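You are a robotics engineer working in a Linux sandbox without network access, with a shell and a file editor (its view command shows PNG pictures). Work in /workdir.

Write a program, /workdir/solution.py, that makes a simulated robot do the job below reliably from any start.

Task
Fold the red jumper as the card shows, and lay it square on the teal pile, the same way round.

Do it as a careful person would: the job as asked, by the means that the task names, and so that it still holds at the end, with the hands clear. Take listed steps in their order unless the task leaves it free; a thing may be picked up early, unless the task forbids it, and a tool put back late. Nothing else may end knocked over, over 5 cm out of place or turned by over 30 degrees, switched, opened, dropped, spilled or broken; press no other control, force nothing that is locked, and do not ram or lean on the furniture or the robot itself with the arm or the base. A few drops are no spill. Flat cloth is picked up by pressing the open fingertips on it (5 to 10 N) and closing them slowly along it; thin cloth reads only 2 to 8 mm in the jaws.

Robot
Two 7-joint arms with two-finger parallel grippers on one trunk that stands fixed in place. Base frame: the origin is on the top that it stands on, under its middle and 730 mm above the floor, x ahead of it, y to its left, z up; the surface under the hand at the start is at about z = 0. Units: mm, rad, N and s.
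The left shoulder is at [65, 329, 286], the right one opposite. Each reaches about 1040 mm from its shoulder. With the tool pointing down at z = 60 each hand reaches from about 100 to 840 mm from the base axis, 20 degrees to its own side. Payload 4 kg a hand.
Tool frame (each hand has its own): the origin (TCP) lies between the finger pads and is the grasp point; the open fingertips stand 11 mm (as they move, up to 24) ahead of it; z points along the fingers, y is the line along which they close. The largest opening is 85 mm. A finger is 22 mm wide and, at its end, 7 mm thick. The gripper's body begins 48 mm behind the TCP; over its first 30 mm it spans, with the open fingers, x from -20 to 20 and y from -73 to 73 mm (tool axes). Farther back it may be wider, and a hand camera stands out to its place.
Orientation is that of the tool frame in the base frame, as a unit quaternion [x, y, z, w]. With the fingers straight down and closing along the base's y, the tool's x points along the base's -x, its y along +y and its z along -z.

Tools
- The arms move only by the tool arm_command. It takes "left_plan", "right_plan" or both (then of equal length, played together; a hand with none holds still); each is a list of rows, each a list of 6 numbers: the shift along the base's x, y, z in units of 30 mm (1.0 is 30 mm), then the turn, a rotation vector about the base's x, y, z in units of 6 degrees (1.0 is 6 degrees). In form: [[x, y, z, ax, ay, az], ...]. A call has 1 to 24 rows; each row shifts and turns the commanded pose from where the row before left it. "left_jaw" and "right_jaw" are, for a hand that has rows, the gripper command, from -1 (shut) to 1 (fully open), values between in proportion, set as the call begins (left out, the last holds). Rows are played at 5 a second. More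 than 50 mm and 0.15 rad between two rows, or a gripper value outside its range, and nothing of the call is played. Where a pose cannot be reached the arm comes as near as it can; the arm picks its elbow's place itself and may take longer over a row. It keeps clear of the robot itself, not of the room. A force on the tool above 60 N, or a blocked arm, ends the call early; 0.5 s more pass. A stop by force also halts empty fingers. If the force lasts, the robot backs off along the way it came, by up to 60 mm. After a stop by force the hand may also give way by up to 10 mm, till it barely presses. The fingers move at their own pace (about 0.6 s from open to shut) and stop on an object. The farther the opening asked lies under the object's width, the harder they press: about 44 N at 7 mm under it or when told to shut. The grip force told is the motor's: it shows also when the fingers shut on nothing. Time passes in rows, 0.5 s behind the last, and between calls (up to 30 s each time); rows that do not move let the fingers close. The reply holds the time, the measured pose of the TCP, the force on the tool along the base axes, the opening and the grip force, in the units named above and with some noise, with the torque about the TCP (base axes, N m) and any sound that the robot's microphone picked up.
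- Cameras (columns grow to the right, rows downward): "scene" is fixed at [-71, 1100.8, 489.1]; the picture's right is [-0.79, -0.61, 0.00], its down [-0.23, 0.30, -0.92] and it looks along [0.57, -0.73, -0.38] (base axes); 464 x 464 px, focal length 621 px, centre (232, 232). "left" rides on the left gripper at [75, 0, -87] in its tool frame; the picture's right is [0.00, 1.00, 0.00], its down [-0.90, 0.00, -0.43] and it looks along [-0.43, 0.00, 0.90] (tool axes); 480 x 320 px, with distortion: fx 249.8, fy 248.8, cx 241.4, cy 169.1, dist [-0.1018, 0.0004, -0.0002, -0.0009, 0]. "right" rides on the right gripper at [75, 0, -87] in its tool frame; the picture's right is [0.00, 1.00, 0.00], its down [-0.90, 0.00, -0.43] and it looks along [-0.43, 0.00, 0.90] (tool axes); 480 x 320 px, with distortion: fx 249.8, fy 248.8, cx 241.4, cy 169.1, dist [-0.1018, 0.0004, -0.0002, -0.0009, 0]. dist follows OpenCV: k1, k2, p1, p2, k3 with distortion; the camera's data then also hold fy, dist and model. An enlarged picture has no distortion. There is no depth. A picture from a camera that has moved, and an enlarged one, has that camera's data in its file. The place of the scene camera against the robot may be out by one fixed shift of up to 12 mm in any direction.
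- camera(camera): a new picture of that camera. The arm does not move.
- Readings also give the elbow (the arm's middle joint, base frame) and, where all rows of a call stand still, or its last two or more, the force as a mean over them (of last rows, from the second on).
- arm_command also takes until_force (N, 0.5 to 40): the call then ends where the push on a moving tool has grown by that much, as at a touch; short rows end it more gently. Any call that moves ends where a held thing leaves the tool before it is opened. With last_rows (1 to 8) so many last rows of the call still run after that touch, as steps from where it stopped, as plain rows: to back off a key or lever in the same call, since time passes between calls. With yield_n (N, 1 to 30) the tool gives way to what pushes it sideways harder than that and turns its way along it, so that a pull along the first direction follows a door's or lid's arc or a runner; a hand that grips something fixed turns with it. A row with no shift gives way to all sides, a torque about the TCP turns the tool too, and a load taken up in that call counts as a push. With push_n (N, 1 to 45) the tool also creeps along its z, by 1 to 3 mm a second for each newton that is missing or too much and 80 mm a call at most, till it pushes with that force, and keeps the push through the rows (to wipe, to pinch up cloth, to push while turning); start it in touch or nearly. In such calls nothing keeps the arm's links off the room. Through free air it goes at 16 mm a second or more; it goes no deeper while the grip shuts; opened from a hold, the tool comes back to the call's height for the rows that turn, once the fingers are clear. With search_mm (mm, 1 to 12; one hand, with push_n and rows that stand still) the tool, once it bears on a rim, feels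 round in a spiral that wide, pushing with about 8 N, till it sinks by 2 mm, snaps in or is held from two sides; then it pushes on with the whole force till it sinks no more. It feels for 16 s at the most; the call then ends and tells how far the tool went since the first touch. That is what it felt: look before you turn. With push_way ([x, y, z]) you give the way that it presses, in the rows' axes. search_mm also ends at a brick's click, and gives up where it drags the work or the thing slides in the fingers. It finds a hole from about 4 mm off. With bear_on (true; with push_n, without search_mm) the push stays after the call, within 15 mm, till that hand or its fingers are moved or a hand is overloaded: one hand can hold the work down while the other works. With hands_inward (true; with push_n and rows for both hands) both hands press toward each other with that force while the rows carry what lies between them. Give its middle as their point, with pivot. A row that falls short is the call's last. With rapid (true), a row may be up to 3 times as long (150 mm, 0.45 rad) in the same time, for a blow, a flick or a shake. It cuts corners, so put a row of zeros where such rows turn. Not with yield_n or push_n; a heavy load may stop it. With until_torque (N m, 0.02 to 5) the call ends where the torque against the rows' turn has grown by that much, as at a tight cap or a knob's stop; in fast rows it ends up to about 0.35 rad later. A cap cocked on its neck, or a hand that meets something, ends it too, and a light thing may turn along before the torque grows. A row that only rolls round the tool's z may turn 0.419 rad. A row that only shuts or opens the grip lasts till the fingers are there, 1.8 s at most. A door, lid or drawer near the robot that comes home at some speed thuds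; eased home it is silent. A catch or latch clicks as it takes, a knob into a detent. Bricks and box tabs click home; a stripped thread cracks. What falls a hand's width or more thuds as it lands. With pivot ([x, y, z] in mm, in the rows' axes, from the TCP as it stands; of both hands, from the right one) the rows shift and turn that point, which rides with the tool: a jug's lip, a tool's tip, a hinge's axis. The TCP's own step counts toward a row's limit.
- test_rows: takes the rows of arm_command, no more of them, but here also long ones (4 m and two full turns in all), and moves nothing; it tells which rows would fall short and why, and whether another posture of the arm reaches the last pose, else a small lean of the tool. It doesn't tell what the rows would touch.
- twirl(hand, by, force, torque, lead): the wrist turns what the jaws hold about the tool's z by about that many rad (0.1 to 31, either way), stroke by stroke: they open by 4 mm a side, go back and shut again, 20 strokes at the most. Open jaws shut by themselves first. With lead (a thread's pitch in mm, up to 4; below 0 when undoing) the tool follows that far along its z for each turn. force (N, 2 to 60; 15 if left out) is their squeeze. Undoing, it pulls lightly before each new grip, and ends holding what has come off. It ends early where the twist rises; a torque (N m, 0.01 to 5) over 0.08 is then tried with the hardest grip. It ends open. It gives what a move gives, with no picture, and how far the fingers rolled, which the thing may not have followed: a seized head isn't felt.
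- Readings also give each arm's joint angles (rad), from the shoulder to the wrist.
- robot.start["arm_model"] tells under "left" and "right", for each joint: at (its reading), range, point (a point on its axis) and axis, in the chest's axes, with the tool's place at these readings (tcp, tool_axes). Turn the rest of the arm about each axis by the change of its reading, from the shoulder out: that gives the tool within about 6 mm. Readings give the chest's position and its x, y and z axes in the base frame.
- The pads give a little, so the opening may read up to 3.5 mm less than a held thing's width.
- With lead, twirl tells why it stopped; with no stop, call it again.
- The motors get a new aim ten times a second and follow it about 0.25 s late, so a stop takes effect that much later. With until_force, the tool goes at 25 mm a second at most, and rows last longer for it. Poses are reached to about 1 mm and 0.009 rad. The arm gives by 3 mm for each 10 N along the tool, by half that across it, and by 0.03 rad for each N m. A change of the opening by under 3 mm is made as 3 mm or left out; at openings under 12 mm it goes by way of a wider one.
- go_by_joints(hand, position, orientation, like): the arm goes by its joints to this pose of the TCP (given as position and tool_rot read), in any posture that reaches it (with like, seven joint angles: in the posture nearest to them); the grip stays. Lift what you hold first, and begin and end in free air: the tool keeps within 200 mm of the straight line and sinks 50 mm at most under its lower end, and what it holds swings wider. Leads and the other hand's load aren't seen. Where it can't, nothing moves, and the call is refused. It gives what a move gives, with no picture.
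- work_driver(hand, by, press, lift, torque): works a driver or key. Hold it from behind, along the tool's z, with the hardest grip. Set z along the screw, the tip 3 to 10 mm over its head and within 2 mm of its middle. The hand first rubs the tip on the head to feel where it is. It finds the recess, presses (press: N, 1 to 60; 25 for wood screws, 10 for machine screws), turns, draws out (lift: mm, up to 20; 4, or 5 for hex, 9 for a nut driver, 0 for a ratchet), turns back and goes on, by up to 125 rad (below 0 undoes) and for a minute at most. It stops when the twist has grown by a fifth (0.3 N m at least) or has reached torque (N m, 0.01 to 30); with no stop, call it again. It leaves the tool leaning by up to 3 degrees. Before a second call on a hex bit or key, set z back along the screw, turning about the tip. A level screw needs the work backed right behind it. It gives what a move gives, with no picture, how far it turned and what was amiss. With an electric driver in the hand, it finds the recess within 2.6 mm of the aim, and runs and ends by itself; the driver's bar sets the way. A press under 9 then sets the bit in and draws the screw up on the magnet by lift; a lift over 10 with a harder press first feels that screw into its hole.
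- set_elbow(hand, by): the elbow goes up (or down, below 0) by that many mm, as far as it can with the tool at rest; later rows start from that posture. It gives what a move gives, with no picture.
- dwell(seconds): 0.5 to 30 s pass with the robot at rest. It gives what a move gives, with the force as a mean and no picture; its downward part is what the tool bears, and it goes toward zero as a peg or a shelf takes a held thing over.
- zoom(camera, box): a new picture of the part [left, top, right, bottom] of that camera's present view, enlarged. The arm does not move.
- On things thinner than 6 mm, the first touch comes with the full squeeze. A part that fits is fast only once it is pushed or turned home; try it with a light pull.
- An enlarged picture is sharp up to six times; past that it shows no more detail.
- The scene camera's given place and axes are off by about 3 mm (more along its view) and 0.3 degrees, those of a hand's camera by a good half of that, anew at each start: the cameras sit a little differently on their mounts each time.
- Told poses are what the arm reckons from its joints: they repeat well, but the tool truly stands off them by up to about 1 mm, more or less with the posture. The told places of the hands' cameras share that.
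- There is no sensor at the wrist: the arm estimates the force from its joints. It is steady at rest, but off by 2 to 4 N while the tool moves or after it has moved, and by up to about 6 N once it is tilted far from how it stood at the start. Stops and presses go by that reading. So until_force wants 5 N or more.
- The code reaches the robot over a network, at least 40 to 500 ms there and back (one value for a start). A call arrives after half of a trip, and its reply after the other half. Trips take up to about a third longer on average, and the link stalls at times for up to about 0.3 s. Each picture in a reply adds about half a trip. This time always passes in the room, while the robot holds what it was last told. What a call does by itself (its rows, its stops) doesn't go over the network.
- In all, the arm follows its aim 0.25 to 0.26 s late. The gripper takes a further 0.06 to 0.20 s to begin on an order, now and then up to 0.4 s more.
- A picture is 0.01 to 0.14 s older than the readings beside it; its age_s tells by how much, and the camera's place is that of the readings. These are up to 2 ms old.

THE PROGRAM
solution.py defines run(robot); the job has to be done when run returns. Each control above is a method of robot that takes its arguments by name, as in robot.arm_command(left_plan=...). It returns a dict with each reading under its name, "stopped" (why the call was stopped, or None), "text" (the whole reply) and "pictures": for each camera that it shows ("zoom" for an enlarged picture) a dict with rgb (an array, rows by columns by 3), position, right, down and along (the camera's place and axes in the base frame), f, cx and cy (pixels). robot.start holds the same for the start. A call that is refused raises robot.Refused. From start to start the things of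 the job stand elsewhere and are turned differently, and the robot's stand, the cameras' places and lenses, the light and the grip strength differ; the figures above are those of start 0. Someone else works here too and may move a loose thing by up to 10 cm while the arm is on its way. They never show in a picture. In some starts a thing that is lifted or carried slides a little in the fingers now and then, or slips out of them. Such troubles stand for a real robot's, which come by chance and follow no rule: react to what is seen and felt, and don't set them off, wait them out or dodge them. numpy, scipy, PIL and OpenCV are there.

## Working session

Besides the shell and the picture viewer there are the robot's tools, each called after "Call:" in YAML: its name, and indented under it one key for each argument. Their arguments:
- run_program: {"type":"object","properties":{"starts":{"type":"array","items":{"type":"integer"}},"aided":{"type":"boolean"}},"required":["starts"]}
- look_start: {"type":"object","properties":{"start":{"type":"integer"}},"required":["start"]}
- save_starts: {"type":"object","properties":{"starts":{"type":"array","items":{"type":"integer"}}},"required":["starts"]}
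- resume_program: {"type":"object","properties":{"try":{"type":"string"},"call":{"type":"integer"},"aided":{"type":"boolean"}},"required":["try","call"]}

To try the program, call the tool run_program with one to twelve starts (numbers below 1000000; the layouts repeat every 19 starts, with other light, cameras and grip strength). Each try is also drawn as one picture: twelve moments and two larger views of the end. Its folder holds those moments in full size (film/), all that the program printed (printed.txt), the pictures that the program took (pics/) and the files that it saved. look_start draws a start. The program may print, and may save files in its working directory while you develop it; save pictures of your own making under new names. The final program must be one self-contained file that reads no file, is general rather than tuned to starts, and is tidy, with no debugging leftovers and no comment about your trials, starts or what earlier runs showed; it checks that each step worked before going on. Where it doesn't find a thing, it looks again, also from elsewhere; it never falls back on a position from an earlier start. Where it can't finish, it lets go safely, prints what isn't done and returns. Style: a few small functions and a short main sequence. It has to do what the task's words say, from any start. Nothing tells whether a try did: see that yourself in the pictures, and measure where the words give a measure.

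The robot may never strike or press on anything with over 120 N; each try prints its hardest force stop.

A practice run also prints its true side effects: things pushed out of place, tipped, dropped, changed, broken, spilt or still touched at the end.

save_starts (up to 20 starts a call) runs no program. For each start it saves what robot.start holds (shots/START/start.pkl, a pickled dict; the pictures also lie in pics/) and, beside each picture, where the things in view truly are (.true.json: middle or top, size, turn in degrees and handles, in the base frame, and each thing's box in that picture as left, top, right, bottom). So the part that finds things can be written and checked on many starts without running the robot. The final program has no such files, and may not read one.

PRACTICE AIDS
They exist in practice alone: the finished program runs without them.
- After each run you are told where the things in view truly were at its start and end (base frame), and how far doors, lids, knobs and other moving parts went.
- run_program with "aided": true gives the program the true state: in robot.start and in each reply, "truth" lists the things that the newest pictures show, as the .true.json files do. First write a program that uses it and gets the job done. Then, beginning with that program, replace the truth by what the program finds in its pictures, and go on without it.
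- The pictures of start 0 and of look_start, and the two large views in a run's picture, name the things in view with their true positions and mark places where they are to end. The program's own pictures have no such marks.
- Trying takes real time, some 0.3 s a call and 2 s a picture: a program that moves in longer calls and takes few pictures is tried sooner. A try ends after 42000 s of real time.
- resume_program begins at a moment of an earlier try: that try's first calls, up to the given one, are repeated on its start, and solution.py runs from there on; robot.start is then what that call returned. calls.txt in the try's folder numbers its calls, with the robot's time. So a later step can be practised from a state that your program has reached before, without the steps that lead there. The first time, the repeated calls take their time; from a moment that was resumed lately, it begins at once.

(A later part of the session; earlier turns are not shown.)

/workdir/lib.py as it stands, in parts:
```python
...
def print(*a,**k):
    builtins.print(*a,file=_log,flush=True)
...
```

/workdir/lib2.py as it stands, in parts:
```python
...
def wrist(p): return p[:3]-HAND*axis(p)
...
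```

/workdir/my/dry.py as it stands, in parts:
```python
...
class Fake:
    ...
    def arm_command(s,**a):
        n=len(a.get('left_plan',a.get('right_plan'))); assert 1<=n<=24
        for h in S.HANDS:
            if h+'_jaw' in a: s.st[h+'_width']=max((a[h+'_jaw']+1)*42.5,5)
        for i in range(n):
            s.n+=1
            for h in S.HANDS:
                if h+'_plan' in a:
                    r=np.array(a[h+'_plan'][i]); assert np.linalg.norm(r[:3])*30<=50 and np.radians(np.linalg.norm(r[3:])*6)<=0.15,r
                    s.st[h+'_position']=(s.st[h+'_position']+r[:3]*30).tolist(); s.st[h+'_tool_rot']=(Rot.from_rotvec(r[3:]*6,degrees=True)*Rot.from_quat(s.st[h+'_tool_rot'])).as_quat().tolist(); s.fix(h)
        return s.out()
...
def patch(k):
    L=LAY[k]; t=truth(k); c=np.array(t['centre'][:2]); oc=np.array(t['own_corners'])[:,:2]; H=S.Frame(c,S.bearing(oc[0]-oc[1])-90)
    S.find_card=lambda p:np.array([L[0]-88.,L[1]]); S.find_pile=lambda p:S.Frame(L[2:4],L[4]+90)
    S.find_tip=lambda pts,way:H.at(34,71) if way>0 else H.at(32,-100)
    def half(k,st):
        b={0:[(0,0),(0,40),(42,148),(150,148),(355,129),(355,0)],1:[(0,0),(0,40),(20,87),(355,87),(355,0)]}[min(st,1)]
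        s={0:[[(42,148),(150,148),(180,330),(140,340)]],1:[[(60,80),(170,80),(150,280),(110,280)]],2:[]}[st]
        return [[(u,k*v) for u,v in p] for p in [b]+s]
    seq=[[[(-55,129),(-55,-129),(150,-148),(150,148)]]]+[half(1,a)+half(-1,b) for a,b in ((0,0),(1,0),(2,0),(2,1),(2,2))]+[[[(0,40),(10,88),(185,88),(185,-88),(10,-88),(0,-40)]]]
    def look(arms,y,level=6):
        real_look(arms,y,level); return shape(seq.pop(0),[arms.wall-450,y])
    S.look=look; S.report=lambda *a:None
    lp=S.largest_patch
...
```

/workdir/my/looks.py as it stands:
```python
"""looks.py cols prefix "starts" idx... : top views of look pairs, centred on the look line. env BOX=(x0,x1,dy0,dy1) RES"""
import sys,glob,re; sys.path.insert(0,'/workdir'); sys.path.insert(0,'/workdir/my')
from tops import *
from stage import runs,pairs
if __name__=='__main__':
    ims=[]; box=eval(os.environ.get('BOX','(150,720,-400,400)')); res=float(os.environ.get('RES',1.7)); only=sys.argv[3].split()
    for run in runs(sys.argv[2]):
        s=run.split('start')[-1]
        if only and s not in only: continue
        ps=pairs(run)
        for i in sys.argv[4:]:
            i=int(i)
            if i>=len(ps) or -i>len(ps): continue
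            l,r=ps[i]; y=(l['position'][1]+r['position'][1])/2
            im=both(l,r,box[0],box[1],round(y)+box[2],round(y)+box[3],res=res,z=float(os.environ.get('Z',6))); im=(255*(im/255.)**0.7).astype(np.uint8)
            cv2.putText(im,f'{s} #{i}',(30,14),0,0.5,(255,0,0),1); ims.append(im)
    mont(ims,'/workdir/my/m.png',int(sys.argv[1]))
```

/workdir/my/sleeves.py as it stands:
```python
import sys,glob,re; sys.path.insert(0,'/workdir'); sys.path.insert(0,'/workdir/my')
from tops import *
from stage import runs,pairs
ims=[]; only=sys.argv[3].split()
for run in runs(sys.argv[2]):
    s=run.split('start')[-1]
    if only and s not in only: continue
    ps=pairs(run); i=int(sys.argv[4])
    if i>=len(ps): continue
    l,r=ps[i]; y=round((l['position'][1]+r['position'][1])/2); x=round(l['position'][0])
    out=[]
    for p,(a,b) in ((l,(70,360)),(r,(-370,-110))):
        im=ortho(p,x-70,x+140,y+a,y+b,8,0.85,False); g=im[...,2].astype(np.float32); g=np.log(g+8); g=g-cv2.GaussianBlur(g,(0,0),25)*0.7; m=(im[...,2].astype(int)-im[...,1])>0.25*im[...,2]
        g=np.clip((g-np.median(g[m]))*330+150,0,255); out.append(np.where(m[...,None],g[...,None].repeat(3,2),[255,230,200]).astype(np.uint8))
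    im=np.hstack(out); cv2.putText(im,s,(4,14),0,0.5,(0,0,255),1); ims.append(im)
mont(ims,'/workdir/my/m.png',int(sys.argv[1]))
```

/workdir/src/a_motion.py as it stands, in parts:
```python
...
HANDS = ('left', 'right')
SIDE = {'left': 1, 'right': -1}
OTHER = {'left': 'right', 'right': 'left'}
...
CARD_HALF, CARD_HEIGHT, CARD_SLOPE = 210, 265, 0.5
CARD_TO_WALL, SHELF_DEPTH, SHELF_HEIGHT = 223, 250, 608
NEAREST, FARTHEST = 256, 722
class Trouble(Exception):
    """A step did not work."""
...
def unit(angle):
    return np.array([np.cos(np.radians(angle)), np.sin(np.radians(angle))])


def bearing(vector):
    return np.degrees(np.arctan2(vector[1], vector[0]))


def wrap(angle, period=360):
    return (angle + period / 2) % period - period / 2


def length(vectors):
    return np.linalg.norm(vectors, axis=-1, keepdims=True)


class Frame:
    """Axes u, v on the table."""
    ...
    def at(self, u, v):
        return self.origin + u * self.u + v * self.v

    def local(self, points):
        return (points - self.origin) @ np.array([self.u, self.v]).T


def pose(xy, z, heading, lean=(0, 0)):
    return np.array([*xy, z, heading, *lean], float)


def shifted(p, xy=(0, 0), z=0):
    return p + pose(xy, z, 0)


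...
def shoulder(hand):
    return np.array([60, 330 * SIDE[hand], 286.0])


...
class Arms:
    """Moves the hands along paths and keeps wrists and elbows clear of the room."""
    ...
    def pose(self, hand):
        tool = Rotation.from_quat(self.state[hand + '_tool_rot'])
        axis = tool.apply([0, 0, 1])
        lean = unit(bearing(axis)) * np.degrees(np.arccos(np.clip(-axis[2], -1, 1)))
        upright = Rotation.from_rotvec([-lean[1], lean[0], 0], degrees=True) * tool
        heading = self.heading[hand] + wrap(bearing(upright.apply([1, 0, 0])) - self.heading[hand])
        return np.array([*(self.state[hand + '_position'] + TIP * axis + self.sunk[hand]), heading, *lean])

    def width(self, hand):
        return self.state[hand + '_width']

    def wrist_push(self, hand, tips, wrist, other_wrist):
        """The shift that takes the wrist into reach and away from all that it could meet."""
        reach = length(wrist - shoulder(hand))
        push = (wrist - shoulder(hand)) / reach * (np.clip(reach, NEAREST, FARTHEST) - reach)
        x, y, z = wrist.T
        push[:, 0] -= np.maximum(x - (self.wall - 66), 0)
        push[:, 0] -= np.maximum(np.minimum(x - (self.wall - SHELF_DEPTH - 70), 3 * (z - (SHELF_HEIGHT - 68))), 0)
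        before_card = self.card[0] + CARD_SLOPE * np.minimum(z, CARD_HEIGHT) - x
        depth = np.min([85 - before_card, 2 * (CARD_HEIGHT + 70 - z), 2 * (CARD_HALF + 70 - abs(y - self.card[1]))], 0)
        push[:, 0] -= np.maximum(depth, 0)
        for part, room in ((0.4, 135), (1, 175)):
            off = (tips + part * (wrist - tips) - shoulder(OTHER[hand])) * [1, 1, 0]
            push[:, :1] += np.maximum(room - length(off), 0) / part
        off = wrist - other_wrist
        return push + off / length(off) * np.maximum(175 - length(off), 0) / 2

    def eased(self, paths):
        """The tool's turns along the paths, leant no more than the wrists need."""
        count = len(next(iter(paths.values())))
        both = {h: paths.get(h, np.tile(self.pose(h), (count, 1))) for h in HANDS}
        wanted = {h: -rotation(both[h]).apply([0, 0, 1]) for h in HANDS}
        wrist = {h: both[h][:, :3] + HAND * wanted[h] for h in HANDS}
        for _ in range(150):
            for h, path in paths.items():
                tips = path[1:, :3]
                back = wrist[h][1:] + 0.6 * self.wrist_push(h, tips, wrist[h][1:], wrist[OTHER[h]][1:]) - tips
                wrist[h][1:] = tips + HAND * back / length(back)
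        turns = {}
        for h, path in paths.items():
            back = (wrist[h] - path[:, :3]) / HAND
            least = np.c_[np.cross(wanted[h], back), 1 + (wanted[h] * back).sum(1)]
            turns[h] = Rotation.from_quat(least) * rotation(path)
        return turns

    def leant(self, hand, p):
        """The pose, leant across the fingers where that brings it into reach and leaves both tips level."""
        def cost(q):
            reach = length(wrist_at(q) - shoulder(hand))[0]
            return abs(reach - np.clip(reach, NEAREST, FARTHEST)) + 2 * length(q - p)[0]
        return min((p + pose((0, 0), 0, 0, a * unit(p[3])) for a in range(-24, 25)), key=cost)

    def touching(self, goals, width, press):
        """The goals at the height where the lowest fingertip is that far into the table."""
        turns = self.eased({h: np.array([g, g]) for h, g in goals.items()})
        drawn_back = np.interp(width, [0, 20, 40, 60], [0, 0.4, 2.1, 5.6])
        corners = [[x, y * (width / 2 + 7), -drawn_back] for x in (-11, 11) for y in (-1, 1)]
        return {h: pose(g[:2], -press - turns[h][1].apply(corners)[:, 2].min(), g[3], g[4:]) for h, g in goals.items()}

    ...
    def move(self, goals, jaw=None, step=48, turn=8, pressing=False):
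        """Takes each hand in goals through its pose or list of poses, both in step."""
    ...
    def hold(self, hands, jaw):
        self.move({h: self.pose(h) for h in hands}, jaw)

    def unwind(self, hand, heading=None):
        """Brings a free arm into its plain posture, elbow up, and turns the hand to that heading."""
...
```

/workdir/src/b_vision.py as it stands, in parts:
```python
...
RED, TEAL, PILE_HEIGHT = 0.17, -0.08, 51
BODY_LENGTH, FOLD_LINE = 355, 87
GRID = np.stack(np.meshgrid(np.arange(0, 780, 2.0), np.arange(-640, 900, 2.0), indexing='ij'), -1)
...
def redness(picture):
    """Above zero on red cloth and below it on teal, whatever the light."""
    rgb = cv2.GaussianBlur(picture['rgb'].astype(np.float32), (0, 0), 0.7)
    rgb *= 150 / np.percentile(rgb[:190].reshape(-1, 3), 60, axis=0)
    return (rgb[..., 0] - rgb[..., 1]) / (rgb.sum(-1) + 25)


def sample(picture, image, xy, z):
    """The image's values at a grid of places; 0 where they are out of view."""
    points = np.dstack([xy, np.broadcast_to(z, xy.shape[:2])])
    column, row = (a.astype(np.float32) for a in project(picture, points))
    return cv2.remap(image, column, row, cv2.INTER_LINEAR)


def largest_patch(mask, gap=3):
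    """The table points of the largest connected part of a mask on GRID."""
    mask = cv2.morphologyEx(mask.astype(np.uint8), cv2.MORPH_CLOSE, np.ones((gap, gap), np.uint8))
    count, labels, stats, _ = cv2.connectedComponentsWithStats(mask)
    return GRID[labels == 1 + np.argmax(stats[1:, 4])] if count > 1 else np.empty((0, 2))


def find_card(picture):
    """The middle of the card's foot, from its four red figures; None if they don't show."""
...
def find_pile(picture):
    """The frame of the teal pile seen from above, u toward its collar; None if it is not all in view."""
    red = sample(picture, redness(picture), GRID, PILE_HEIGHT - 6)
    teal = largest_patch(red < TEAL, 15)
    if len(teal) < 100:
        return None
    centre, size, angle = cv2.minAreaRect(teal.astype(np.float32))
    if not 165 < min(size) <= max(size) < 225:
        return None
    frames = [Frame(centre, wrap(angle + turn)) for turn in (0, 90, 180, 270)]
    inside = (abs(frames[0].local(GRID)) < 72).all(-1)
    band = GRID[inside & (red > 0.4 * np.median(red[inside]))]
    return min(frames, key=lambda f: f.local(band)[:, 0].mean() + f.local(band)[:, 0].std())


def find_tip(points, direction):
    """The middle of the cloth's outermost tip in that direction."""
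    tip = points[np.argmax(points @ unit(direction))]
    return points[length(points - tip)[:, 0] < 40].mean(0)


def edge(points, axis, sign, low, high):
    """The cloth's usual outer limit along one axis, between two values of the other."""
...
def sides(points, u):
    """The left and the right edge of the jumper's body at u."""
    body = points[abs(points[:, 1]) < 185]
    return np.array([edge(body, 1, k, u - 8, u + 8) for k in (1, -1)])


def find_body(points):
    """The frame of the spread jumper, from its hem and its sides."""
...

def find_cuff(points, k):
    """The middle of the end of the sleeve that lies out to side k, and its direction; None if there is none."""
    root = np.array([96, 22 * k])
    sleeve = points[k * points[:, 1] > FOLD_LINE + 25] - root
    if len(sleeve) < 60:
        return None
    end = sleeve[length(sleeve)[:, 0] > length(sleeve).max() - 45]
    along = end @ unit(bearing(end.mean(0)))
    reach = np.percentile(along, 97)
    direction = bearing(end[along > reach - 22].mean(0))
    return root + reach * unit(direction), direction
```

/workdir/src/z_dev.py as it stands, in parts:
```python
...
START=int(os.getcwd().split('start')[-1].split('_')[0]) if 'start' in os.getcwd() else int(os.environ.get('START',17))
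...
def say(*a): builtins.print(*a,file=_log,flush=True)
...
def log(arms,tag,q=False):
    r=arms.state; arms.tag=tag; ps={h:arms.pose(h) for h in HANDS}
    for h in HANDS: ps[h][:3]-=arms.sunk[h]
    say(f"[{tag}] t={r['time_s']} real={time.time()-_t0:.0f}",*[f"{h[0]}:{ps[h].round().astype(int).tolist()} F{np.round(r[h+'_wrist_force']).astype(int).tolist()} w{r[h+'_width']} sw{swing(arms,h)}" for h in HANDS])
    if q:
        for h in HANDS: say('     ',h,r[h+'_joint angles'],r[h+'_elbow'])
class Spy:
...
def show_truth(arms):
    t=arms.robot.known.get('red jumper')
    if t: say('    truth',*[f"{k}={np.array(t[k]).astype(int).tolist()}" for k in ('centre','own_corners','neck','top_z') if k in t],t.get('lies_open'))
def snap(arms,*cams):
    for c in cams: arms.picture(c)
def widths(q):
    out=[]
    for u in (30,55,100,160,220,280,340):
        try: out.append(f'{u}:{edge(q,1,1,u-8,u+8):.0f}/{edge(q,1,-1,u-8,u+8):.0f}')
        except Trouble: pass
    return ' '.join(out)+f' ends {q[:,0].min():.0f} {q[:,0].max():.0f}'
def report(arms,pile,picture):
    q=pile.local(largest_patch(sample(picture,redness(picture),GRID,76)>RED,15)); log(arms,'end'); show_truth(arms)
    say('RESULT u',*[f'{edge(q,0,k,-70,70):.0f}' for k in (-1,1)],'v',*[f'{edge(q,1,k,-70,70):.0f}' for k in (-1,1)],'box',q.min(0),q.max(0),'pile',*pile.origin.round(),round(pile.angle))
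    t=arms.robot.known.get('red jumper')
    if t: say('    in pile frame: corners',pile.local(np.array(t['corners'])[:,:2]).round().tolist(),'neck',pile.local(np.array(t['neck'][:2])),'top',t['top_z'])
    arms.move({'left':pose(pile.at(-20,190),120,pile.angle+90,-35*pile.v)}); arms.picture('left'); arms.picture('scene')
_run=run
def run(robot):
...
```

View /workdir/my/m.png

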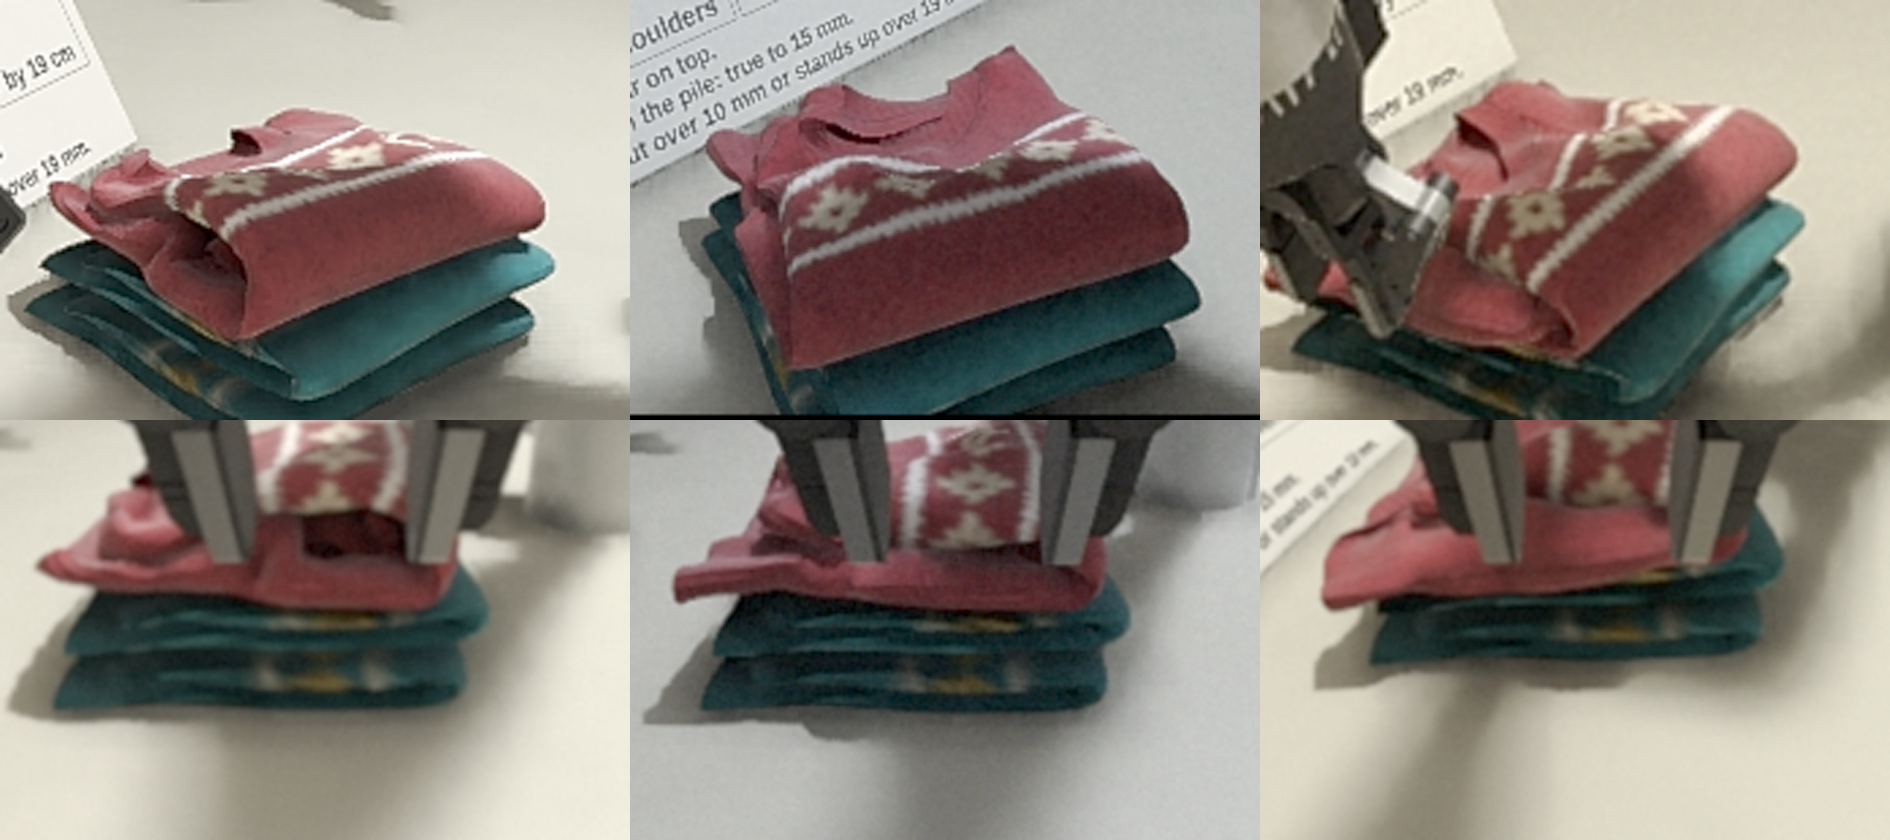

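```bash
cd /workdir && cp -r src old/src020
python3 - <<'EOF'
import re
p='/workdir/src/a_motion.py'; s=open(p).read()
old=s[s.index("    def wrist_push(self"):s.index("    def eased(self")]
new='''    def overlap(self, points, radius):
        """How far, along x, balls at these points reach into the wall, its shelf or the card."""
        x, y, z = (points + [radius, 0, 0]).T
        shelf = np.minimum(x - (self.wall - SHELF_DEPTH), 3 * (z + radius - SHELF_HEIGHT))
        card = np.min([x + radius / 4 - self.card[0] - CARD_SLOPE * np.minimum(z, CARD_HEIGHT),
                       2 * (CARD_HEIGHT + radius - z), 2 * (CARD_HALF + radius - abs(y - self.card[1]))], 0)
        return np.max([x - self.wall, shelf, card, 0 * x], 0)

    def wrist_push(self, hand, path, wrist, other_wrist):
        """The shift that takes the wrist into reach, and it and the camera away from all that they could meet."""
        tips, reach = path[:, :3], length(wrist - shoulder(hand))
        push = (wrist - shoulder(hand)) / reach * (np.clip(reach, NEAREST, FARTHEST) - reach)
        camera = tips + (wrist - tips) / 3 + 75 * np.c_[unit(path[:, 3]).T, 0 * reach]
        push[:, 0] -= np.maximum(self.overlap(wrist, 68), 3 * self.overlap(camera, 26))
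        for part, room in ((0.4, 135), (1, 175)):
            off = (tips + part * (wrist - tips) - shoulder(OTHER[hand])) * [1, 1, 0]
            push[:, :1] += np.maximum(room - length(off), 0) / part
        off = wrist - other_wrist
        return push + off / length(off) * np.maximum(175 - length(off), 0) / 2

'''
s=s.replace(old,new)
s=s.replace("self.wrist_push(h, tips, wrist[h][1:], wrist[OTHER[h]][1:])","self.wrist_push(h, path[1:], wrist[h][1:], wrist[OTHER[h]][1:])")
s=s.replace("for a in range(-24, 25))","for a in range(-28, 29))")
s=s.replace("np.interp(width, [0, 20, 40, 60], [0, 0.4, 2.1, 5.6])","np.interp(width, [0, 20, 40, 60, 85], [0, 0.4, 2.1, 5.6, 13])")
open(p,'w').write(s)

p='/workdir/src/b_vision.py'; s=open(p).read()
s=s.replace("BODY_LENGTH, FOLD_LINE = 355, 87","BODY_LENGTH, SHOULDER_OUT = 355, 152\nFOLD_AT_SHOULDER, FOLD_AT_HEM = 97, 88")
old=s[s.index("def find_cuff(points"):]
new='''def find_cuff(points, k):
    """The middle of the end of the sleeve that lies out to side k, and the sleeve's direction."""
    root = np.array([96, 40 * k])
    sleeve = points[k * points[:, 1] > max(FOLD_AT_SHOULDER + 15, (k * points[:, 1]).max() - 70)] - root
    if len(sleeve) < 20:
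        raise Trouble('the cuff was not found')
    end = sleeve[length(sleeve)[:, 0] > length(sleeve).max() - 45]
    along = end @ unit(bearing(end.mean(0)))
    reach = np.percentile(along, 97)
    direction = bearing(end[along > reach - 22].mean(0))
    return root + reach * unit(direction), direction
'''
s=s.replace(old,new)
s=s.replace("Frame(centre, wrap(angle + turn)) for turn in (0, 90, 180, 270)","Frame(centre, wrap(angle + turn + 2)) for turn in (0, 90, 180, 270)")
open(p,'w').write(s)
EOF
cat > src/c_hands.py <<'EOF'


# ---------------------------------------------------------------- handling and looking

def arc(start, end, rise, count=6):
    """Poses over an arch from one pose to another."""
    part = np.linspace(0, np.pi, count + 1)[1:, None]
    return start + (end - start) * (1 - np.cos(part)) / 2 + np.sin(part) * pose((0, 0), rise, 0)


def pinch(arms, grips, width, inward=(0, 0), press=0.5, least=1.2):
    """Presses the open fingertips on the cloth and shuts them, the outer one sliding inward to the grip."""
    slide = np.array(inward) * width / 2
    if any(arms.overlap(g[:3], 40) for g in grips.values()):
        raise Trouble('the jumper lies too near to the wall or the card')
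    for again in range(3):
        grips = {h: arms.leant(h, shifted(g, again * 3 * np.array(inward))) for h, g in grips.items()}
        down = arms.touching({h: shifted(g, -slide) for h, g in grips.items()}, width, press + again)
        arms.move({h: [shifted(g, z=np.clip(arms.pose(h)[2], 60, 150)), shifted(g, z=50)] for h, g in down.items()}, jaw=width)
        arms.move(down, step=25, pressing=True)
        log(arms, 'down')  # dev
        arms.move({h: [g, g] for h, g in arms.touching(grips, 0, press + again).items()}, jaw=0, step=20, pressing=True)
        log(arms, 'shut')  # dev
        grips = {h: g for h, g in grips.items() if arms.width(h) < least * (1 - again / 5)}
        if not grips:
            return
        arms.hold(grips, width)
        arms.move({h: shifted(arms.pose(h), z=60) for h in grips})
    raise Trouble('the fingers did not catch the cloth')


def check_held(arms, hands):
    if any(arms.width(h) < 0.7 for h in hands):
        raise Trouble('the jumper slipped out of the fingers')


def let_go(arms, hands, way, width=26):
    """Opens the fingers, strokes the edge flat along that way and lifts them."""
    log(arms, 'laid')  # dev
    arms.hold(hands, width)
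    arms.move({h: [shifted(arms.pose(h), way, 9), shifted(arms.pose(h), way, 75)] for h in hands})


def put_down(arms):
    """Lowers whatever the hands hold, opens them and lifts them clear."""
    holding = [h for h in HANDS if 0.7 < arms.width(h) < 20]
    for goal, hands, jaw in ((lambda p: shifted(p, z=min(100 - p[2], 0)), holding, None), (lambda p: p, HANDS, 40),
                             (lambda p: shifted(p, (-15, 0), max(170 - p[2], 0)), HANDS, 40)):
        try:
            if hands:
                arms.move({h: goal(arms.pose(h)) for h in hands}, jaw)
        except Trouble:
            continue


def aside(arms, hand, y):
    """A pose where the hand waits on its own side of the line y."""
    return pose((arms.wall - 360, y + 330 * SIDE[hand]), 220, 45 * SIDE[hand])


def outward(hand, xy):
    """The heading that puts the camera on the hand's own side, as far as its wrist turns."""
    k = SIDE[hand]
    return k * min(90, 138 + k * bearing(xy - shoulder(hand)[:2]))


def look(arms, y, level=8):
    """The table points that the jumper covers, each half seen by the hand above it."""
    ways = {}
    for h, k in SIDE.items():
        p, xy = arms.pose(h), np.array([min(arms.wall - 360, 350), y + 130 * k])
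        back = (np.clip(p[0], xy[0] - 60, xy[0] + 40), y + k * max(k * (p[1] - y), 130))
        ways[h] = [shifted(p, z=max(100 - p[2], 0)), pose(back, max(p[2], 170), outward(h, xy)),
                   pose(xy, 380, outward(h, xy), (0, 6 * k))]
    arms.move(ways, jaw=40)
    log(arms, 'look')  # dev
    for h in HANDS:
        arms.unwind(h)
    left, right = (sample(p, redness(p), GRID, level) for p in map(arms.picture, HANDS))
    show_truth(arms)  # dev
    return largest_patch(np.where(GRID[..., 1] > y, left, right) > RED)


def look_down(arms, xy):
    """A picture from straight above that place, taken with the left hand leant clear of the shelf."""
    arms.move({'left': pose(xy + [38, -50], 300, 90, (20, 12))})
    return arms.picture('left')
EOF
cat > src/d_steps.py <<'EOF'


# ---------------------------------------------------------------- finding the things

def locate_card(arms):
    """Finds the card, and with it the wall, and lowers the hands clear of the shelf."""
    for camera in ('scene', 'left', 'right', 'scene'):
        card = find_card(arms.picture(camera))
        if card is not None:
            break
    else:
        raise Trouble('the card was not found')
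    arms.card = card - [30, 0]
    arms.move({h: pose((min(p[0], arms.wall - 310), p[1]), 180, p[3]) for h, p in zip(HANDS, map(arms.pose, HANDS))}, jaw=40)
    for h, k in SIDE.items():
        arms.unwind(h, 60 * k)


def locate_pile(arms):
    """Looks for the pile from above, in front of the card, and measures the card from there too."""
    scene = arms.picture('scene')
    teal = largest_patch(sample(scene, redness(scene), GRID, 40) < TEAL, 9)
    before_card = arms.card - [170, 0]
    for xy in [teal.mean(0)] * (len(teal) > 100) + [before_card + [0, y] for y in (0, -130, 130)]:
        picture = look_down(arms, xy)
        card, pile = find_card(picture), find_pile(picture)
        arms.card = arms.card if card is None else card
        if pile is not None:
            return pile
    raise Trouble('the teal pile was not found')


def locate_cuffs(arms):
    """Looks at the heap from both sides and gives the grips on its two outermost tips."""
    scene = arms.picture('scene')
    free = (GRID[..., 0] < arms.wall - 50) & (GRID[..., 1] < arms.card[1] - 200)
    heap = largest_patch((sample(scene, redness(scene), GRID, 45) > RED) & free)
    heap = heap if len(heap) > 300 else look(arms, 0)
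    if len(heap) < 300:
        raise Trouble('the red jumper was not found')
    middle, half = heap.mean(0) + [30, 0], 110
    for _ in range(5):
        spots = {h: middle + [0, half * k] for h, k in SIDE.items()}
        arms.move({h: pose(xy, 180, outward(h, xy)) for h, xy in spots.items()})
        log(arms, 'heap')  # dev
        left, right = (find_tip(largest_patch(sample(p, redness(p), GRID, 8) > RED), way)
                       for p, way in zip(map(arms.picture, HANDS), (85, -62)))
        off, wider = (left + right) / 2 - middle, max((left - right)[1] / 2 + 25, 110) - half
        middle, half = middle + off, half + wider
        say('    tips', left, right, off)  # dev
        if abs(off[1]) < 30 and abs(off[0]) < 80 and wider < 30:
            ahead = bearing(left - right) - 90
            return {'left': pose(left + 10 * unit(ahead), 0, ahead - 120), 'right': pose(right + 10 * unit(ahead), 0, ahead - 67)}
    raise Trouble('the cuffs were not found')


def clear_line(arms, pile):
    """A line along x with room for the spread sleeves on both sides."""
    corner = min(pile.at(u, v)[1] for u in (-92, 92) for v in (-92, 92))
    return Frame((0, min(max(-10, arms.card[1] - 645), arms.card[1] - 445, corner - 355)), 0)


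# ---------------------------------------------------------------- the steps, each with its fault in mm

def lay_out(arms, line, points):
    """Hangs the jumper by its cuffs and draws it onto the table, the hem folded back toward the robot."""
    grips, y = locate_cuffs(arms), line.origin[1] + 35
    for h in HANDS:
        arms.unwind(h, grips[h][3])
    pinch(arms, grips, 30, press=-0.5)
    show_truth(arms)  # dev
    x = min(330, arms.wall - 380)
    arms.move({h: [shifted(g, (-25, 0), 100), pose((x + 60, (g[1] + y + 335 * k) / 2), 200, 20 - 20 * k),
                   pose((x, y + 335 * k), 330, 90)] for (h, g), k in zip(grips.items(), (1, -1))})
    log(arms, 'up')  # dev
    check_held(arms, HANDS)

    def draw(*way):
        arms.move({h: [pose((x, y + half * k), z, 90 - 20 * k, (lean, 0)) for x, half, z, lean in way] for h, k in SIDE.items()})
    end = min(400, arms.wall - 280)
    start = min(125, end - 230)
    draw((start, V['half'], 315, -28))
    arms.hold(HANDS, None)
    draw((start + 5, V['half'], V['z1'], -27), (end - 17, V['half'] + 4, 35, 0), (end, V['half'] + 4, 12, 0))
    log(arms, 'drawn')  # dev
    arms.hold(HANDS, 50)


def lay_out_fault(points):
    depth = edge(points, 0, 1, -60, 60) - edge(points, 0, -1, -60, 60)
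    return max(520 - np.ptp(points[:, 1]), abs(depth - 205) - 45)


def turn_hem_out(arms, line, points):
    """Takes the hem by its corners and lays it over, away from the robot."""
    if lay_out_fault(points) > 25:
        raise Trouble('the corners of the hem were not found')
    middle = np.median(points[:, 1])
    points = points[abs(points[:, 1] - middle) < 180]
    crease, grips = edge(points, 0, 1, middle - 90, middle + 90), {}
    for h, k in SIDE.items():
        v = points[np.argmax(points @ [-1, 0.8 * k]), 1] - 16 * k
        xy = line.at(edge(points, 0, -1, v - 10, v + 10) + V['hem_a'], v)
        grips[h] = pose(xy, 0, outward(h, xy), (4, 0))
    say('    hem', *[g[:2] for g in grips.values()], crease)  # dev
    pinch(arms, grips, 34, line.u)
    x, y = (grips['left'] + grips['right'])[:2] / 2
    half, radius = length((grips['left'] - grips['right'])[:2])[0] / 2 + V['spread'], np.clip(crease - x, 170, 190)
    way = [(x + 0.3 * radius, 0.5 * radius, 0), (crease, 0.95 * radius, 0), (crease + 0.7 * radius, 0.65 * radius, 0),
           (min(crease + radius + V['pull'], arms.wall - 85), 8, -10)]
    arms.move({h: [pose((x, y + half * k), z, 90 * k, (lean, 0)) for x, z, lean in way] for h, k in SIDE.items()})
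    log(arms, 'flipped')  # dev
    arms.hold(HANDS, 28)
    arms.move({h: shifted(arms.pose(h), (20, 0), 6) * [1, 1, 1, 1, 0, 0] for h in HANDS})


def spread_fault(points):
    middle = np.median(points[:, 1])
    hem = min(edge(points, 0, 1, middle + v - 10, middle + v + 10) for v in (-70, 70))
    return 310 - (hem - points[:, 0].min())


def side_excess(points, k):
    """How far that side stands out beyond its fold line, at the shoulder and at the hem."""
    return (max(k * sides(points, 48)) - FOLD_AT_SHOULDER - 12,
            max(k * sides(points, BODY_LENGTH - 17)) - FOLD_AT_HEM - 10)


def fold_side(arms, body, points, hand):
    """Folds that hand's side of the body in, by the shoulder and the corner of the hem."""
    k, y, other = SIDE[hand], body.origin[1], OTHER[hand]
    inward, folds = -k * body.v, []
    for excess, (u, out, line, z, lean) in zip(side_excess(points, k), (
            (62, SHOULDER_OUT, FOLD_AT_SHOULDER, 16, 6),
            (BODY_LENGTH - 17, min(max(k * sides(points, BODY_LENGTH - 17)), 140), FOLD_AT_HEM, 11, 0))):
        flap = out - 26 - line
        grip = pose(body.at(u, k * (line + flap)), 0, body.angle, 6 * inward)
        if excess > 0 or side_excess(points, k)[1] > 15:
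            folds.append((grip, pose(body.at(u, k * (line - max(flap, 12))), z, body.angle, -25 * inward + lean * body.u), max(flap, 8) + 10))
    jobs = dict(zip((hand, other), folds))
    if other in jobs:
        arms.move({hand: shifted(folds[0][0], (0, 30 * k), 130), other: pose((arms.wall - 210, y - 130 * k), 170, body.angle)})
        arms.move({other: shifted(folds[1][0], z=100)})
    else:
        arms.move({hand: shifted(folds[0][0], z=150), other: aside(arms, other, y)})
    pinch(arms, {h: job[0] for h, job in jobs.items()}, 36, inward)
    arms.move({h: arc(arms.pose(h), *job[1:]) for h, job in jobs.items()}, step=30)
    let_go(arms, jobs, 22 * inward)
    if other in jobs:
        arms.move({other: pose((arms.wall - 240, y - 160 * k), 170, 0), hand: pose((folds[0][0][0], y + 160 * k), 150, 0)})


def side_fault(points, hand):
    return max(side_excess(points, SIDE[hand]))


def lay_sleeve(arms, body, points, hand):
    """Swings the sleeve over by its cuff and lays it down along the body."""
    k = SIDE[hand]
    cuff, direction = find_cuff(points, k)
    root, start = np.array([42, k * (2 * FOLD_AT_SHOULDER - SHOULDER_OUT)]), cuff - 24 * unit(direction)
    (du, dv), radius = start - root, length(start - root)[0]
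    final = -k * np.degrees(np.arcsin(min((abs(root[1]) + V['cuff_v']) / radius, 0.5)))
    heading, turn, along = body.angle + direction - 90 * k, 180 * k - direction + final, unit(body.angle + final)
    if V['untwist'] and k > 0:
        heading, turn = max(heading - 180, bearing(body.at(*start) - shoulder(hand)[:2]) - 160), turn + 180
    inward = -unit(body.angle + direction)
    grip = pose(body.at(*start), 0, heading, 6 * inward)
    arms.move({hand: shifted(grip, z=130), OTHER[hand]: aside(arms, OTHER[hand], body.origin[1])})
    pinch(arms, {hand: grip}, 36, inward)
    way = [pose(body.at(*(root + [du - 4, out * dv])), up * abs(dv), heading + part * turn)
           for out, up, part in ((0.88, 0.3, 0.05), (0.58, 0.7, 0.25), (0, 0.9, 0.5))]
    for part in (0.35, 0.7):
        ray = (1 - part) * np.array([du, 0, abs(dv)]) + part * radius * np.array([*unit(final), 0])
        ray *= 0.93 * radius / length(ray)
        way.append(pose(body.at(*(root + ray[:2])), ray[2] + 8, heading + turn * (1 + part) / 2, -15 * part * along))
    way.append(pose(body.at(*(root + (radius - 3) * unit(final))), 15, heading + turn, -20 * along))
    arms.move({hand: way}, step=35)
    let_go(arms, [hand], 25 * along)


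def sleeve_fault(points, hand):
    return np.sort(SIDE[hand] * points[:, 1])[-40] - 125


def fold_hem(arms, body, points):
    """Folds the hem up to the shoulders."""
    upper, lower = sides(points, 55).mean(), sides(points, BODY_LENGTH - 14).mean()
    u = points[abs(points[:, 1] - upper) < 60, 0].min() + V['land'] + 26
    hem = {h: edge(points, 0, 1, lower + 62 * k - 10, lower + 62 * k + 10) - 26 for h, k in SIDE.items()}
    arms.move({h: pose((arms.wall - 320, body.origin[1] + 130 * k), 160, 90 * k) for h, k in SIDE.items()})
    pinch(arms, {h: pose(body.at(hem[h], lower + 62 * k), 0, body.angle + 90 * k, -6 * body.u - 10 * k * body.v)
                 for h, k in SIDE.items()}, 36, -body.u)
    arms.move({h: arc(arms.pose(h), pose(body.at(u, upper + 62 * k), 23, body.angle + 90 * k, 22 * body.u - 10 * k * body.v),
                      0.43 * (hem[h] - u), 8) for h, k in SIDE.items()}, step=35)
    let_go(arms, HANDS, -25 * body.u, 28)


def hem_fault(points):
    return np.ptp(points[:, 0]) - 225


def repeat(arms, frame, points, step, fault, *hand):
    """Does a step until a new look shows that it worked, and gives the jumper's points in the frame."""
    for _ in range(3):
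        try:
            step(arms, frame, points, *hand)
        except Trouble:
            say(traceback.format_exc())  # dev
            put_down(arms)
        points = frame.local(look(arms, frame.origin[1]))
        say('   ', step.__name__, *hand, 'fault', round(fault(points, *hand)), widths(points))  # dev
        if fault(points, *hand) <= 0:
            return points
    if fault(points, *hand) > 25:
        raise Trouble(f"the step '{step.__name__.replace('_', ' ')}' did not work")
    return points


def carry(arms, way, half=65):
    """Takes the two hands side by side through (place, height, direction, lean along it)."""
    arms.move({h: [pose(Frame(xy, angle).at(0, half * k), z, angle + 90, lean * unit(angle) - (1 + 11 * k) * unit(angle + 90))
                   for xy, z, angle, lean in way] for h, k in SIDE.items()}, step=35, turn=6)


def turn_onto_pile(arms, body, points, pile):
    """Lifts the folded jumper by its collar end and lays it over onto the pile, face up."""
    top, end, y = points[:, 0].min(), edge(points, 0, 1, -40, 40), body.origin[1]
    middle, bite = sides(points, top + 57).mean(), V['bite']
    held = {h: edge(points, 0, -1, middle + 64 * k - 10, middle + 64 * k + 10) + bite for h, k in SIDE.items()}
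    arms.move({h: pose((arms.wall - 380, y + 150 * k), 170, 90 if k > 0 else 0) for h, k in SIDE.items()})
    arms.unwind('right', 90)
    arms.unwind('left')
    pinch(arms, {h: pose(body.at(held[h], middle + 64 * k), 0, body.angle + 90, V['tilt'] * body.u - (1 + 11 * k) * body.v)
                 for h, k in SIDE.items()}, bite + 10, body.u, press=1, least=5.5)
    u = np.mean(list(held.values()))
    hang = end - u + 5
    carry(arms, [(body.at(u + du, middle), z, body.angle, 0) for du, z in ((15, 60), (55, 125), (80, 175), (80, 235))])
    log(arms, 'lifted'); snap(arms, 'left'); show_truth(arms)  # dev
    check_held(arms, HANDS)
    carry(arms, [((max(arms.wall - 400, 250), (y + pile.origin[1]) / 2), 250, pile.angle / 2, 0),
                 (pile.at(-20, 0), 255, pile.angle, 0), (pile.at(-95, 0), hang + 85, pile.angle, 0)])
    log(arms, 'over')  # dev
    last = hang - (end - top) / 2 - 6
    carry(arms, [(pile.at(-95 + on * (last + 95), 0), 70 + up * (hang - 13), pile.angle, V['roll'] * min(1.3 * on, 1))
                 for on, up in ((0.03, 1), (0.3, 0.83), (0.62, 0.55), (0.88, 0.24), (1, 0))])
    log(arms, 'placed'); snap(arms, 'scene'); show_truth(arms)  # dev
    arms.hold(HANDS, 30)
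    carry(arms, [(pile.at(last + bite, 0), z, pile.angle, lean) for z, lean in ((V['out_z'], V['roll']), (160, -10))])
    arms.move({'right': aside(arms, 'right', pile.origin[1] - 100) + pose((0, 0), 0, 90), 'left': pose(pile.at(0, 40), 240, 90)})


def smooth(arms, pile):
    """Strokes the collar out flat."""
    way = [pose(pile.at(u, 0), z + V['stroke_z'], pile.angle, -15 * pile.u) for u, z in ((0, 130), (5, 76), (55, 62), (110, 55), (110, 130))]
    arms.move({'left': shifted(way[0], z=30)}, jaw=70)
    arms.move({'left': way}, step=22)
    log(arms, 'stroked')  # dev


def pat(arms, pile):
    """Presses the fold flat."""
    for v in (48, -48):
        spot = pose(pile.at(V['pat_u'], v), V['pat_z'], pile.angle, -10 * pile.u)
        arms.move({'left': shifted(spot, z=70)}, jaw=48)
        arms.move({'left': [spot, spot]}, step=25)
        log(arms, 'pat')  # dev
        arms.move({'left': shifted(spot, z=70)})


def fold_jumper(arms):
    locate_card(arms)
    pile = locate_pile(arms)
    line = clear_line(arms, pile)
    say('variant', V, 'card', arms.card, 'pile', pile.origin, pile.angle, 'y', line.origin[1])  # dev
    points = repeat(arms, line, None, lay_out, lay_out_fault)
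    points = repeat(arms, line, points, turn_hem_out, spread_fault) + line.origin
    body = find_body(points)
    points = body.local(points)
    say('    frame', body.origin, body.angle, widths(points))  # dev
    for hand in HANDS:
        points = repeat(arms, body, points, fold_side, side_fault, hand)
        points = repeat(arms, body, points, lay_sleeve, sleeve_fault, hand)
    points = repeat(arms, body, points, fold_hem, hem_fault)
    pile = locate_pile(arms)
    turn_onto_pile(arms, body, points, pile)
    report(arms, pile)  # dev
    smooth(arms, pile)
    report(arms, pile)  # dev
    pat(arms, pile)
    report(arms, pile, True)  # dev


def run(robot):
    arms = Arms(robot)
    arms = Arms(Spy(robot))  # dev
    try:
        fold_jumper(arms)
    except (Trouble, robot.Refused) as trouble:
        say(traceback.format_exc())  # dev
        if arms.card is not None:
            put_down(arms)
        print(f'The jumper is not folded onto the pile: {trouble}')
EOF
python3 - <<'EOF'
p='/workdir/src/z_dev.py'; s=open(p).read()
old=s[s.index("def report(arms"):s.index("_run=run")]
new='''def report(arms,pile,last=False):
    picture=look_down(arms,pile.origin)
    q=pile.local(largest_patch(sample(picture,redness(picture),GRID,76)>RED,15)); log(arms,'end')
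    t=arms.robot.known.get('red jumper'); more=''
    if t: more=f"neck {pile.local(np.array(t['neck'][:2]))} z{t['neck'][2]} top {t['top_z']} cz {t['centre'][2]}"
    say('RESULT u',*[f'{edge(q,0,k,-70,70):.0f}' for k in (-1,1)],'v',*[f'{edge(q,1,k,-70,70):.0f}' for k in (-1,1)],'box',q.min(0),q.max(0),more,'pile',*pile.origin.round(),round(pile.angle))
    if last:
        if t: say('    corners',pile.local(np.array(t['corners'])[:,:2]).round().tolist())
        arms.move({'left':pose(pile.at(-10,170),100,pile.angle+90,-50*pile.v)},jaw=85); arms.picture('left'); arms.picture('scene')
'''
s=s.replace(old,new); open(p,'w').write(s)
p='/workdir/src/b_vision.py'; s=open(p).read()
s=s.replace('''    tip = points[np.argmax(points @ unit(direction))]
''','''    if not len(points):
        raise Trouble('the red jumper is out of view')
    tip = points[np.argmax(points @ unit(direction))]
''')
open(p,'w').write(s)
EOF
cat > src/v.py <<'EOF'
V=dict(half=312,z1=200,hem_a=24,spread=3,pull=20,cuff_v=35,untwist=0,land=18,bite=38,tilt=12,roll=-45,out_z=76,stroke_z=0,pat_u=-55,pat_z=62)
V.update({}.get(START%19,{}))
EOF
./build.sh; python3 - <<'EOF'
p='/workdir/my/dry.py'; s=open(p).read()
s=s.replace("def look(arms,y,level=6):","def look(arms,y,level=8):")
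s=s.replace("seq=[[[(-55,129),(-55,-129),(150,-148),(150,148)]]]","seq=[[[(-55,129),(-55,-129),(150,-148),(150,148)],[(100,-330),(140,-330),(140,330),(100,330)]]]")
s=s.replace("[arms.wall-450,y])","[min(arms.wall-450,230)+int(os.environ.get('DX',0)),y])").replace("max((a[h+'_jaw']+1)*42.5,5)","max((a[h+'_jaw']+1)*42.5,7)")
open(p,'w').write(s)
EOF
Q=1 python3 my/dry.py 0 2 6 9 10 7 2>&1 | cut -c1-200 | grep -v "fault\|tips\|hem \|frame"
```

```text
===== 0
   KIN left [343. 306. 340.] [343. 306. 650.] 461 [ 1.13 -0.11  0.93  1.81  0.09  1.4   2.93] gap 347 []
variant {'half': 312, 'z1': 200, 'hem_a': 24, 'spread': 3, 'pull': 20, 'cuff_v': 35, 'untwist': 0, 'land': 18, 'bite': 38, 'tilt': 12, 'roll': -45, 'out_z': 76, 'stroke_z': 0, 'pat_u': -55, 'pat_z': 6
   KIN right [ 180. -123.  174.] [ 157. -107.  483.] 313 [ 0.11  0.12 -1.14  2.31  0.27  0.83 -2.87] gap 211 []
   KIN left [216. 105.  54.] [202. 105. 364.] 277 [ 0.77  0.46 -0.31  2.42  0.61  0.31 -3.08] gap 213 []
   KIN left [332.  56. 141.] [249. 109. 435.] 327 [ 0.49  0.29 -0.45  2.27  0.67  0.38 -3.07] gap 167 []
   KIN left [251.  77. 147.] [176. 105. 446.] 300 [ 0.55  0.2  -0.63  2.35  0.64  0.53  3.01] gap 170 []
   KIN left [242.  59. 176.] [178. 117. 474.] 308 [ 0.15  0.13 -1.    2.33  0.45  0.52 -3.07] gap 192 []
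rows 577
===== 2
variant {'half': 312, 'z1': 200, 'hem_a': 24, 'spread': 3, 'pull': 20, 'cuff_v': 35, 'untwist': 0, 'land': 18, 'bite': 38, 'tilt': 12, 'roll': -45, 'out_z': 76, 'stroke_z': 0, 'pat_u': -55, 'pat_z': 6
   KIN right [ 181. -240.  176.] [ 157. -138.  467.] 281 [-0.16  0.11 -1.35  2.41  0.35  1.03 -3.  ] gap 169 []
   KIN right [ 183. -238.   25.] [ 189. -110.  307.] 256 [ 0.87  0.66 -0.23  2.49  0.7   0.5   2.92] gap 164 []
   KIN left [534. -21. 105.] [552. -21. 415.] 618 [ 0.54  0.88 -0.18  1.16  0.11  1.16 -2.27] gap 233 [array([539.,  54., 192.])]
   KIN left [602. -21. 124.] [602. -21. 434.] 663 [ 0.51  0.97 -0.17  0.91  0.14  1.28 -2.22] gap 230 [array([602.,  54., 211.])]
   KIN left [356. -70. 153.] [285. -17. 450.] 444 [ 0.78  0.47 -0.29  1.87  0.44  0.59 -2.94] gap 168 []
   KIN right [ 272. -196.   47.] [ 250. -173.  355.] 256 [ 0.46  0.47 -0.3   2.49  0.91  0.31  3.07] gap 140 []
   KIN left [254. -38. 158.] [195. -11. 462.] 407 [ 0.92  0.36 -0.36  2.    0.44  0.7  -3.11] gap 178 []
   KIN left [258. -47. 183.] [209.  10. 484.] 405 [ 0.8   0.3  -0.42  2.01  0.33  0.65 -3.  ] gap 212 []
   KIN left [277. -65.  56.] [246.  19. 352.] 368 [ 0.85  0.59 -0.25  2.13  0.55  0.16 -3.13] gap 146 []
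rows 580
===== 6
   KIN right [ 366. -280.  333.] [ 365. -280.  643.] 472 [-1.3   0.09 -1.57  1.77  0.09  1.37  2.85] gap 344 []
variant {'half': 312, 'z1': 200, 'hem_a': 24, 'spread': 3, 'pull': 20, 'cuff_v': 35, 'untwist': 0, 'land': 18, 'bite': 38, 'tilt': 12, 'roll': -45, 'out_z': 76, 'stroke_z': 0, 'pat_u': -55, 'pat_z': 6
   KIN left [180. -90. 113.] [148. -17. 413.] 380 [ 1.09  0.45 -0.31  2.09  0.48  0.4  -2.92] gap 176 []
   KIN right [ 203. -310.   26.] [ 251. -160.  293.] 256 [ 0.57  0.72 -0.21  2.49  0.76  0.58  3.12] gap 158 []
   KIN left [ 556. -330.  126.] [ 398. -297.  391.] 720 [ 1.05  1.25 -0.15  0.41  0.6   1.17 -1.17] gap 134 []
   KIN left [ 356. -143.  153.] [285. -90. 450.] 503 [ 0.92  0.58 -0.24  1.66  0.41  0.7  -2.97] gap 168 []
   KIN left [ 252. -127.  140.] [165. -87. 435.] 455 [ 1.14  0.52 -0.27  1.83  0.62  0.7   2.92] gap 176 []
   KIN left [ 297. -104.  187.] [261. -68. 493.] 491 [ 0.9   0.46 -0.29  1.7   0.25  0.85 -2.87] gap 235 []
   KIN right [ 249. -265.   56.] [ 249. -170.  351.] 256 [ 0.48  0.49 -0.29  2.49  0.77  0.53  0.05] gap 134 []
   KIN left [ 271. -135.   39.] [215. -26. 324.] 390 [ 1.    0.69 -0.22  2.06  1.61  0.16  2.  ] gap 127 []
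rows 571
===== 9
variant {'half': 312, 'z1': 200, 'hem_a': 24, 'spread': 3, 'pull': 20, 'cuff_v': 35, 'untwist': 0, 'land': 18, 'bite': 38, 'tilt': 12, 'roll': -45, 'out_z': 76, 'stroke_z': 0, 'pat_u': -55, 'pat_z': 6
   KIN left [181. 166. 175.] [158. 114. 479.] 306 [ 0.05  0.12 -1.18  2.33  0.29  0.93 -2.99] gap 174 []
   KIN right [198. -57.  24.] [176. -67. 333.] 292 [ 0.97  0.58 -0.25  2.38  0.94  0.24  2.88] gap 175 []
   KIN left [292. 203.  24.] [293. 235. 333.] 256 [ 0.19  0.56 -0.26  2.49  0.56  0.08 -0.97] gap 211 []
   KIN left [332. 123. 141.] [249. 176. 435.] 286 [ 0.17  0.21 -0.6   2.4   0.62  0.3  -2.88] gap 167 []
   KIN left [254. 136. 141.] [192. 132. 445.] 286 [ 0.36  0.18 -0.71  2.4   0.56  0.59 -3.11] gap 164 []
   KIN left [242. 120. 175.] [178. 120. 478.] 308 [ 0.04  0.12 -1.11  2.32  0.46  0.73 -3.05] gap 169 []
   KIN left [348. 751. 142.] [536. 841. 371.] 704 [-0.86  1.2  -0.15  0.59  0.39  2.05 -0.92] gap 260 []
   KIN left [410. 760.  94.] [578. 829. 345.] 722 [-0.79  1.33 -0.14  0.38  0.36  2.03 -0.95] gap 276 []
rows 575
===== 10
variant {'half': 312, 'z1': 200, 'hem_a': 24, 'spread': 3, 'pull': 20, 'cuff_v': 35, 'untwist': 0, 'land': 18, 'bite': 38, 'tilt': 12, 'roll': -45, 'out_z': 76, 'stroke_z': 0, 'pat_u': -55, 'pat_z': 6
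   KIN left [165. 151. 213.] [135.  99. 517.] 336 [ 2.71 -0.1   1.36  2.24  0.26  1.09 -2.89] gap 176 []
   KIN left [178. 150.  56.] [157. 106. 362.] 256 [ 0.92  0.45 -0.31  2.49  0.65  0.41  3.02] gap 197 []
   KIN right [319. -27. 153.] [248. -80. 450.] 353 [ 0.56  0.29 -0.44  2.18  0.5   0.47 -2.97] gap 164 []
   KIN left [208. 118. 141.] [137. 111. 442.] 280 [ 0.6   0.18 -0.72  2.41  0.6   0.65  2.88] gap 162 []
   KIN left [225. 132. 182.] [182. 129. 489.] 311 [-0.29  0.11 -1.4   2.32  0.34  0.78 -2.92] gap 221 []
   KIN left [244. 108.  64.] [222. 149. 370.] 257 [ 0.58  0.42 -0.33  2.49  0.74  0.15  3.11] gap 167 []
rows 584
===== 7
variant {'half': 312, 'z1': 200, 'hem_a': 24, 'spread': 3, 'pull': 20, 'cuff_v': 35, 'untwist': 0, 'land': 18, 'bite': 38, 'tilt': 12, 'roll': -45, 'out_z': 76, 'stroke_z': 0, 'pat_u': -55, 'pat_z': 6
   KIN right [ 115. -124.  215.] [ 77. -88. 521.] 338 [ 2.89 -0.1   1.29  2.23  0.25  1.08 -2.9 ] gap 175 []
   KIN left [ 93. 102.  40.] [ 79.  83. 349.] 256 [ 1.28  0.5  -0.29  2.49  0.68  0.29  3.03] gap 174 []
   KIN left [153. 106.  93.] [153. 101. 403.] 273 [ 0.84  0.31 -0.43  2.44  0.3   0.45 -2.97] gap 204 []
   KIN left [210. 118.  25.] [237. 151. 332.] 256 [ 0.6   0.57 -0.26  2.49  0.02  0.09 -0.84] gap 205 []
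   KIN left [271.  56. 153.] [200. 109. 450.] 309 [ 0.47  0.2  -0.62  2.32  0.57  0.45 -3.13] gap 168 []
   KIN right [163. -95. 147.] [ 119. -106.  454.] 286 [ 0.54  0.15 -0.86  2.39  0.43  0.63  2.97] gap 180 []
   KIN left [195. 112. 188.] [173. 121. 497.] 317 [-0.35  0.1  -1.52  2.29  0.22  0.8  -2.89] gap 276 []
rows 576
```

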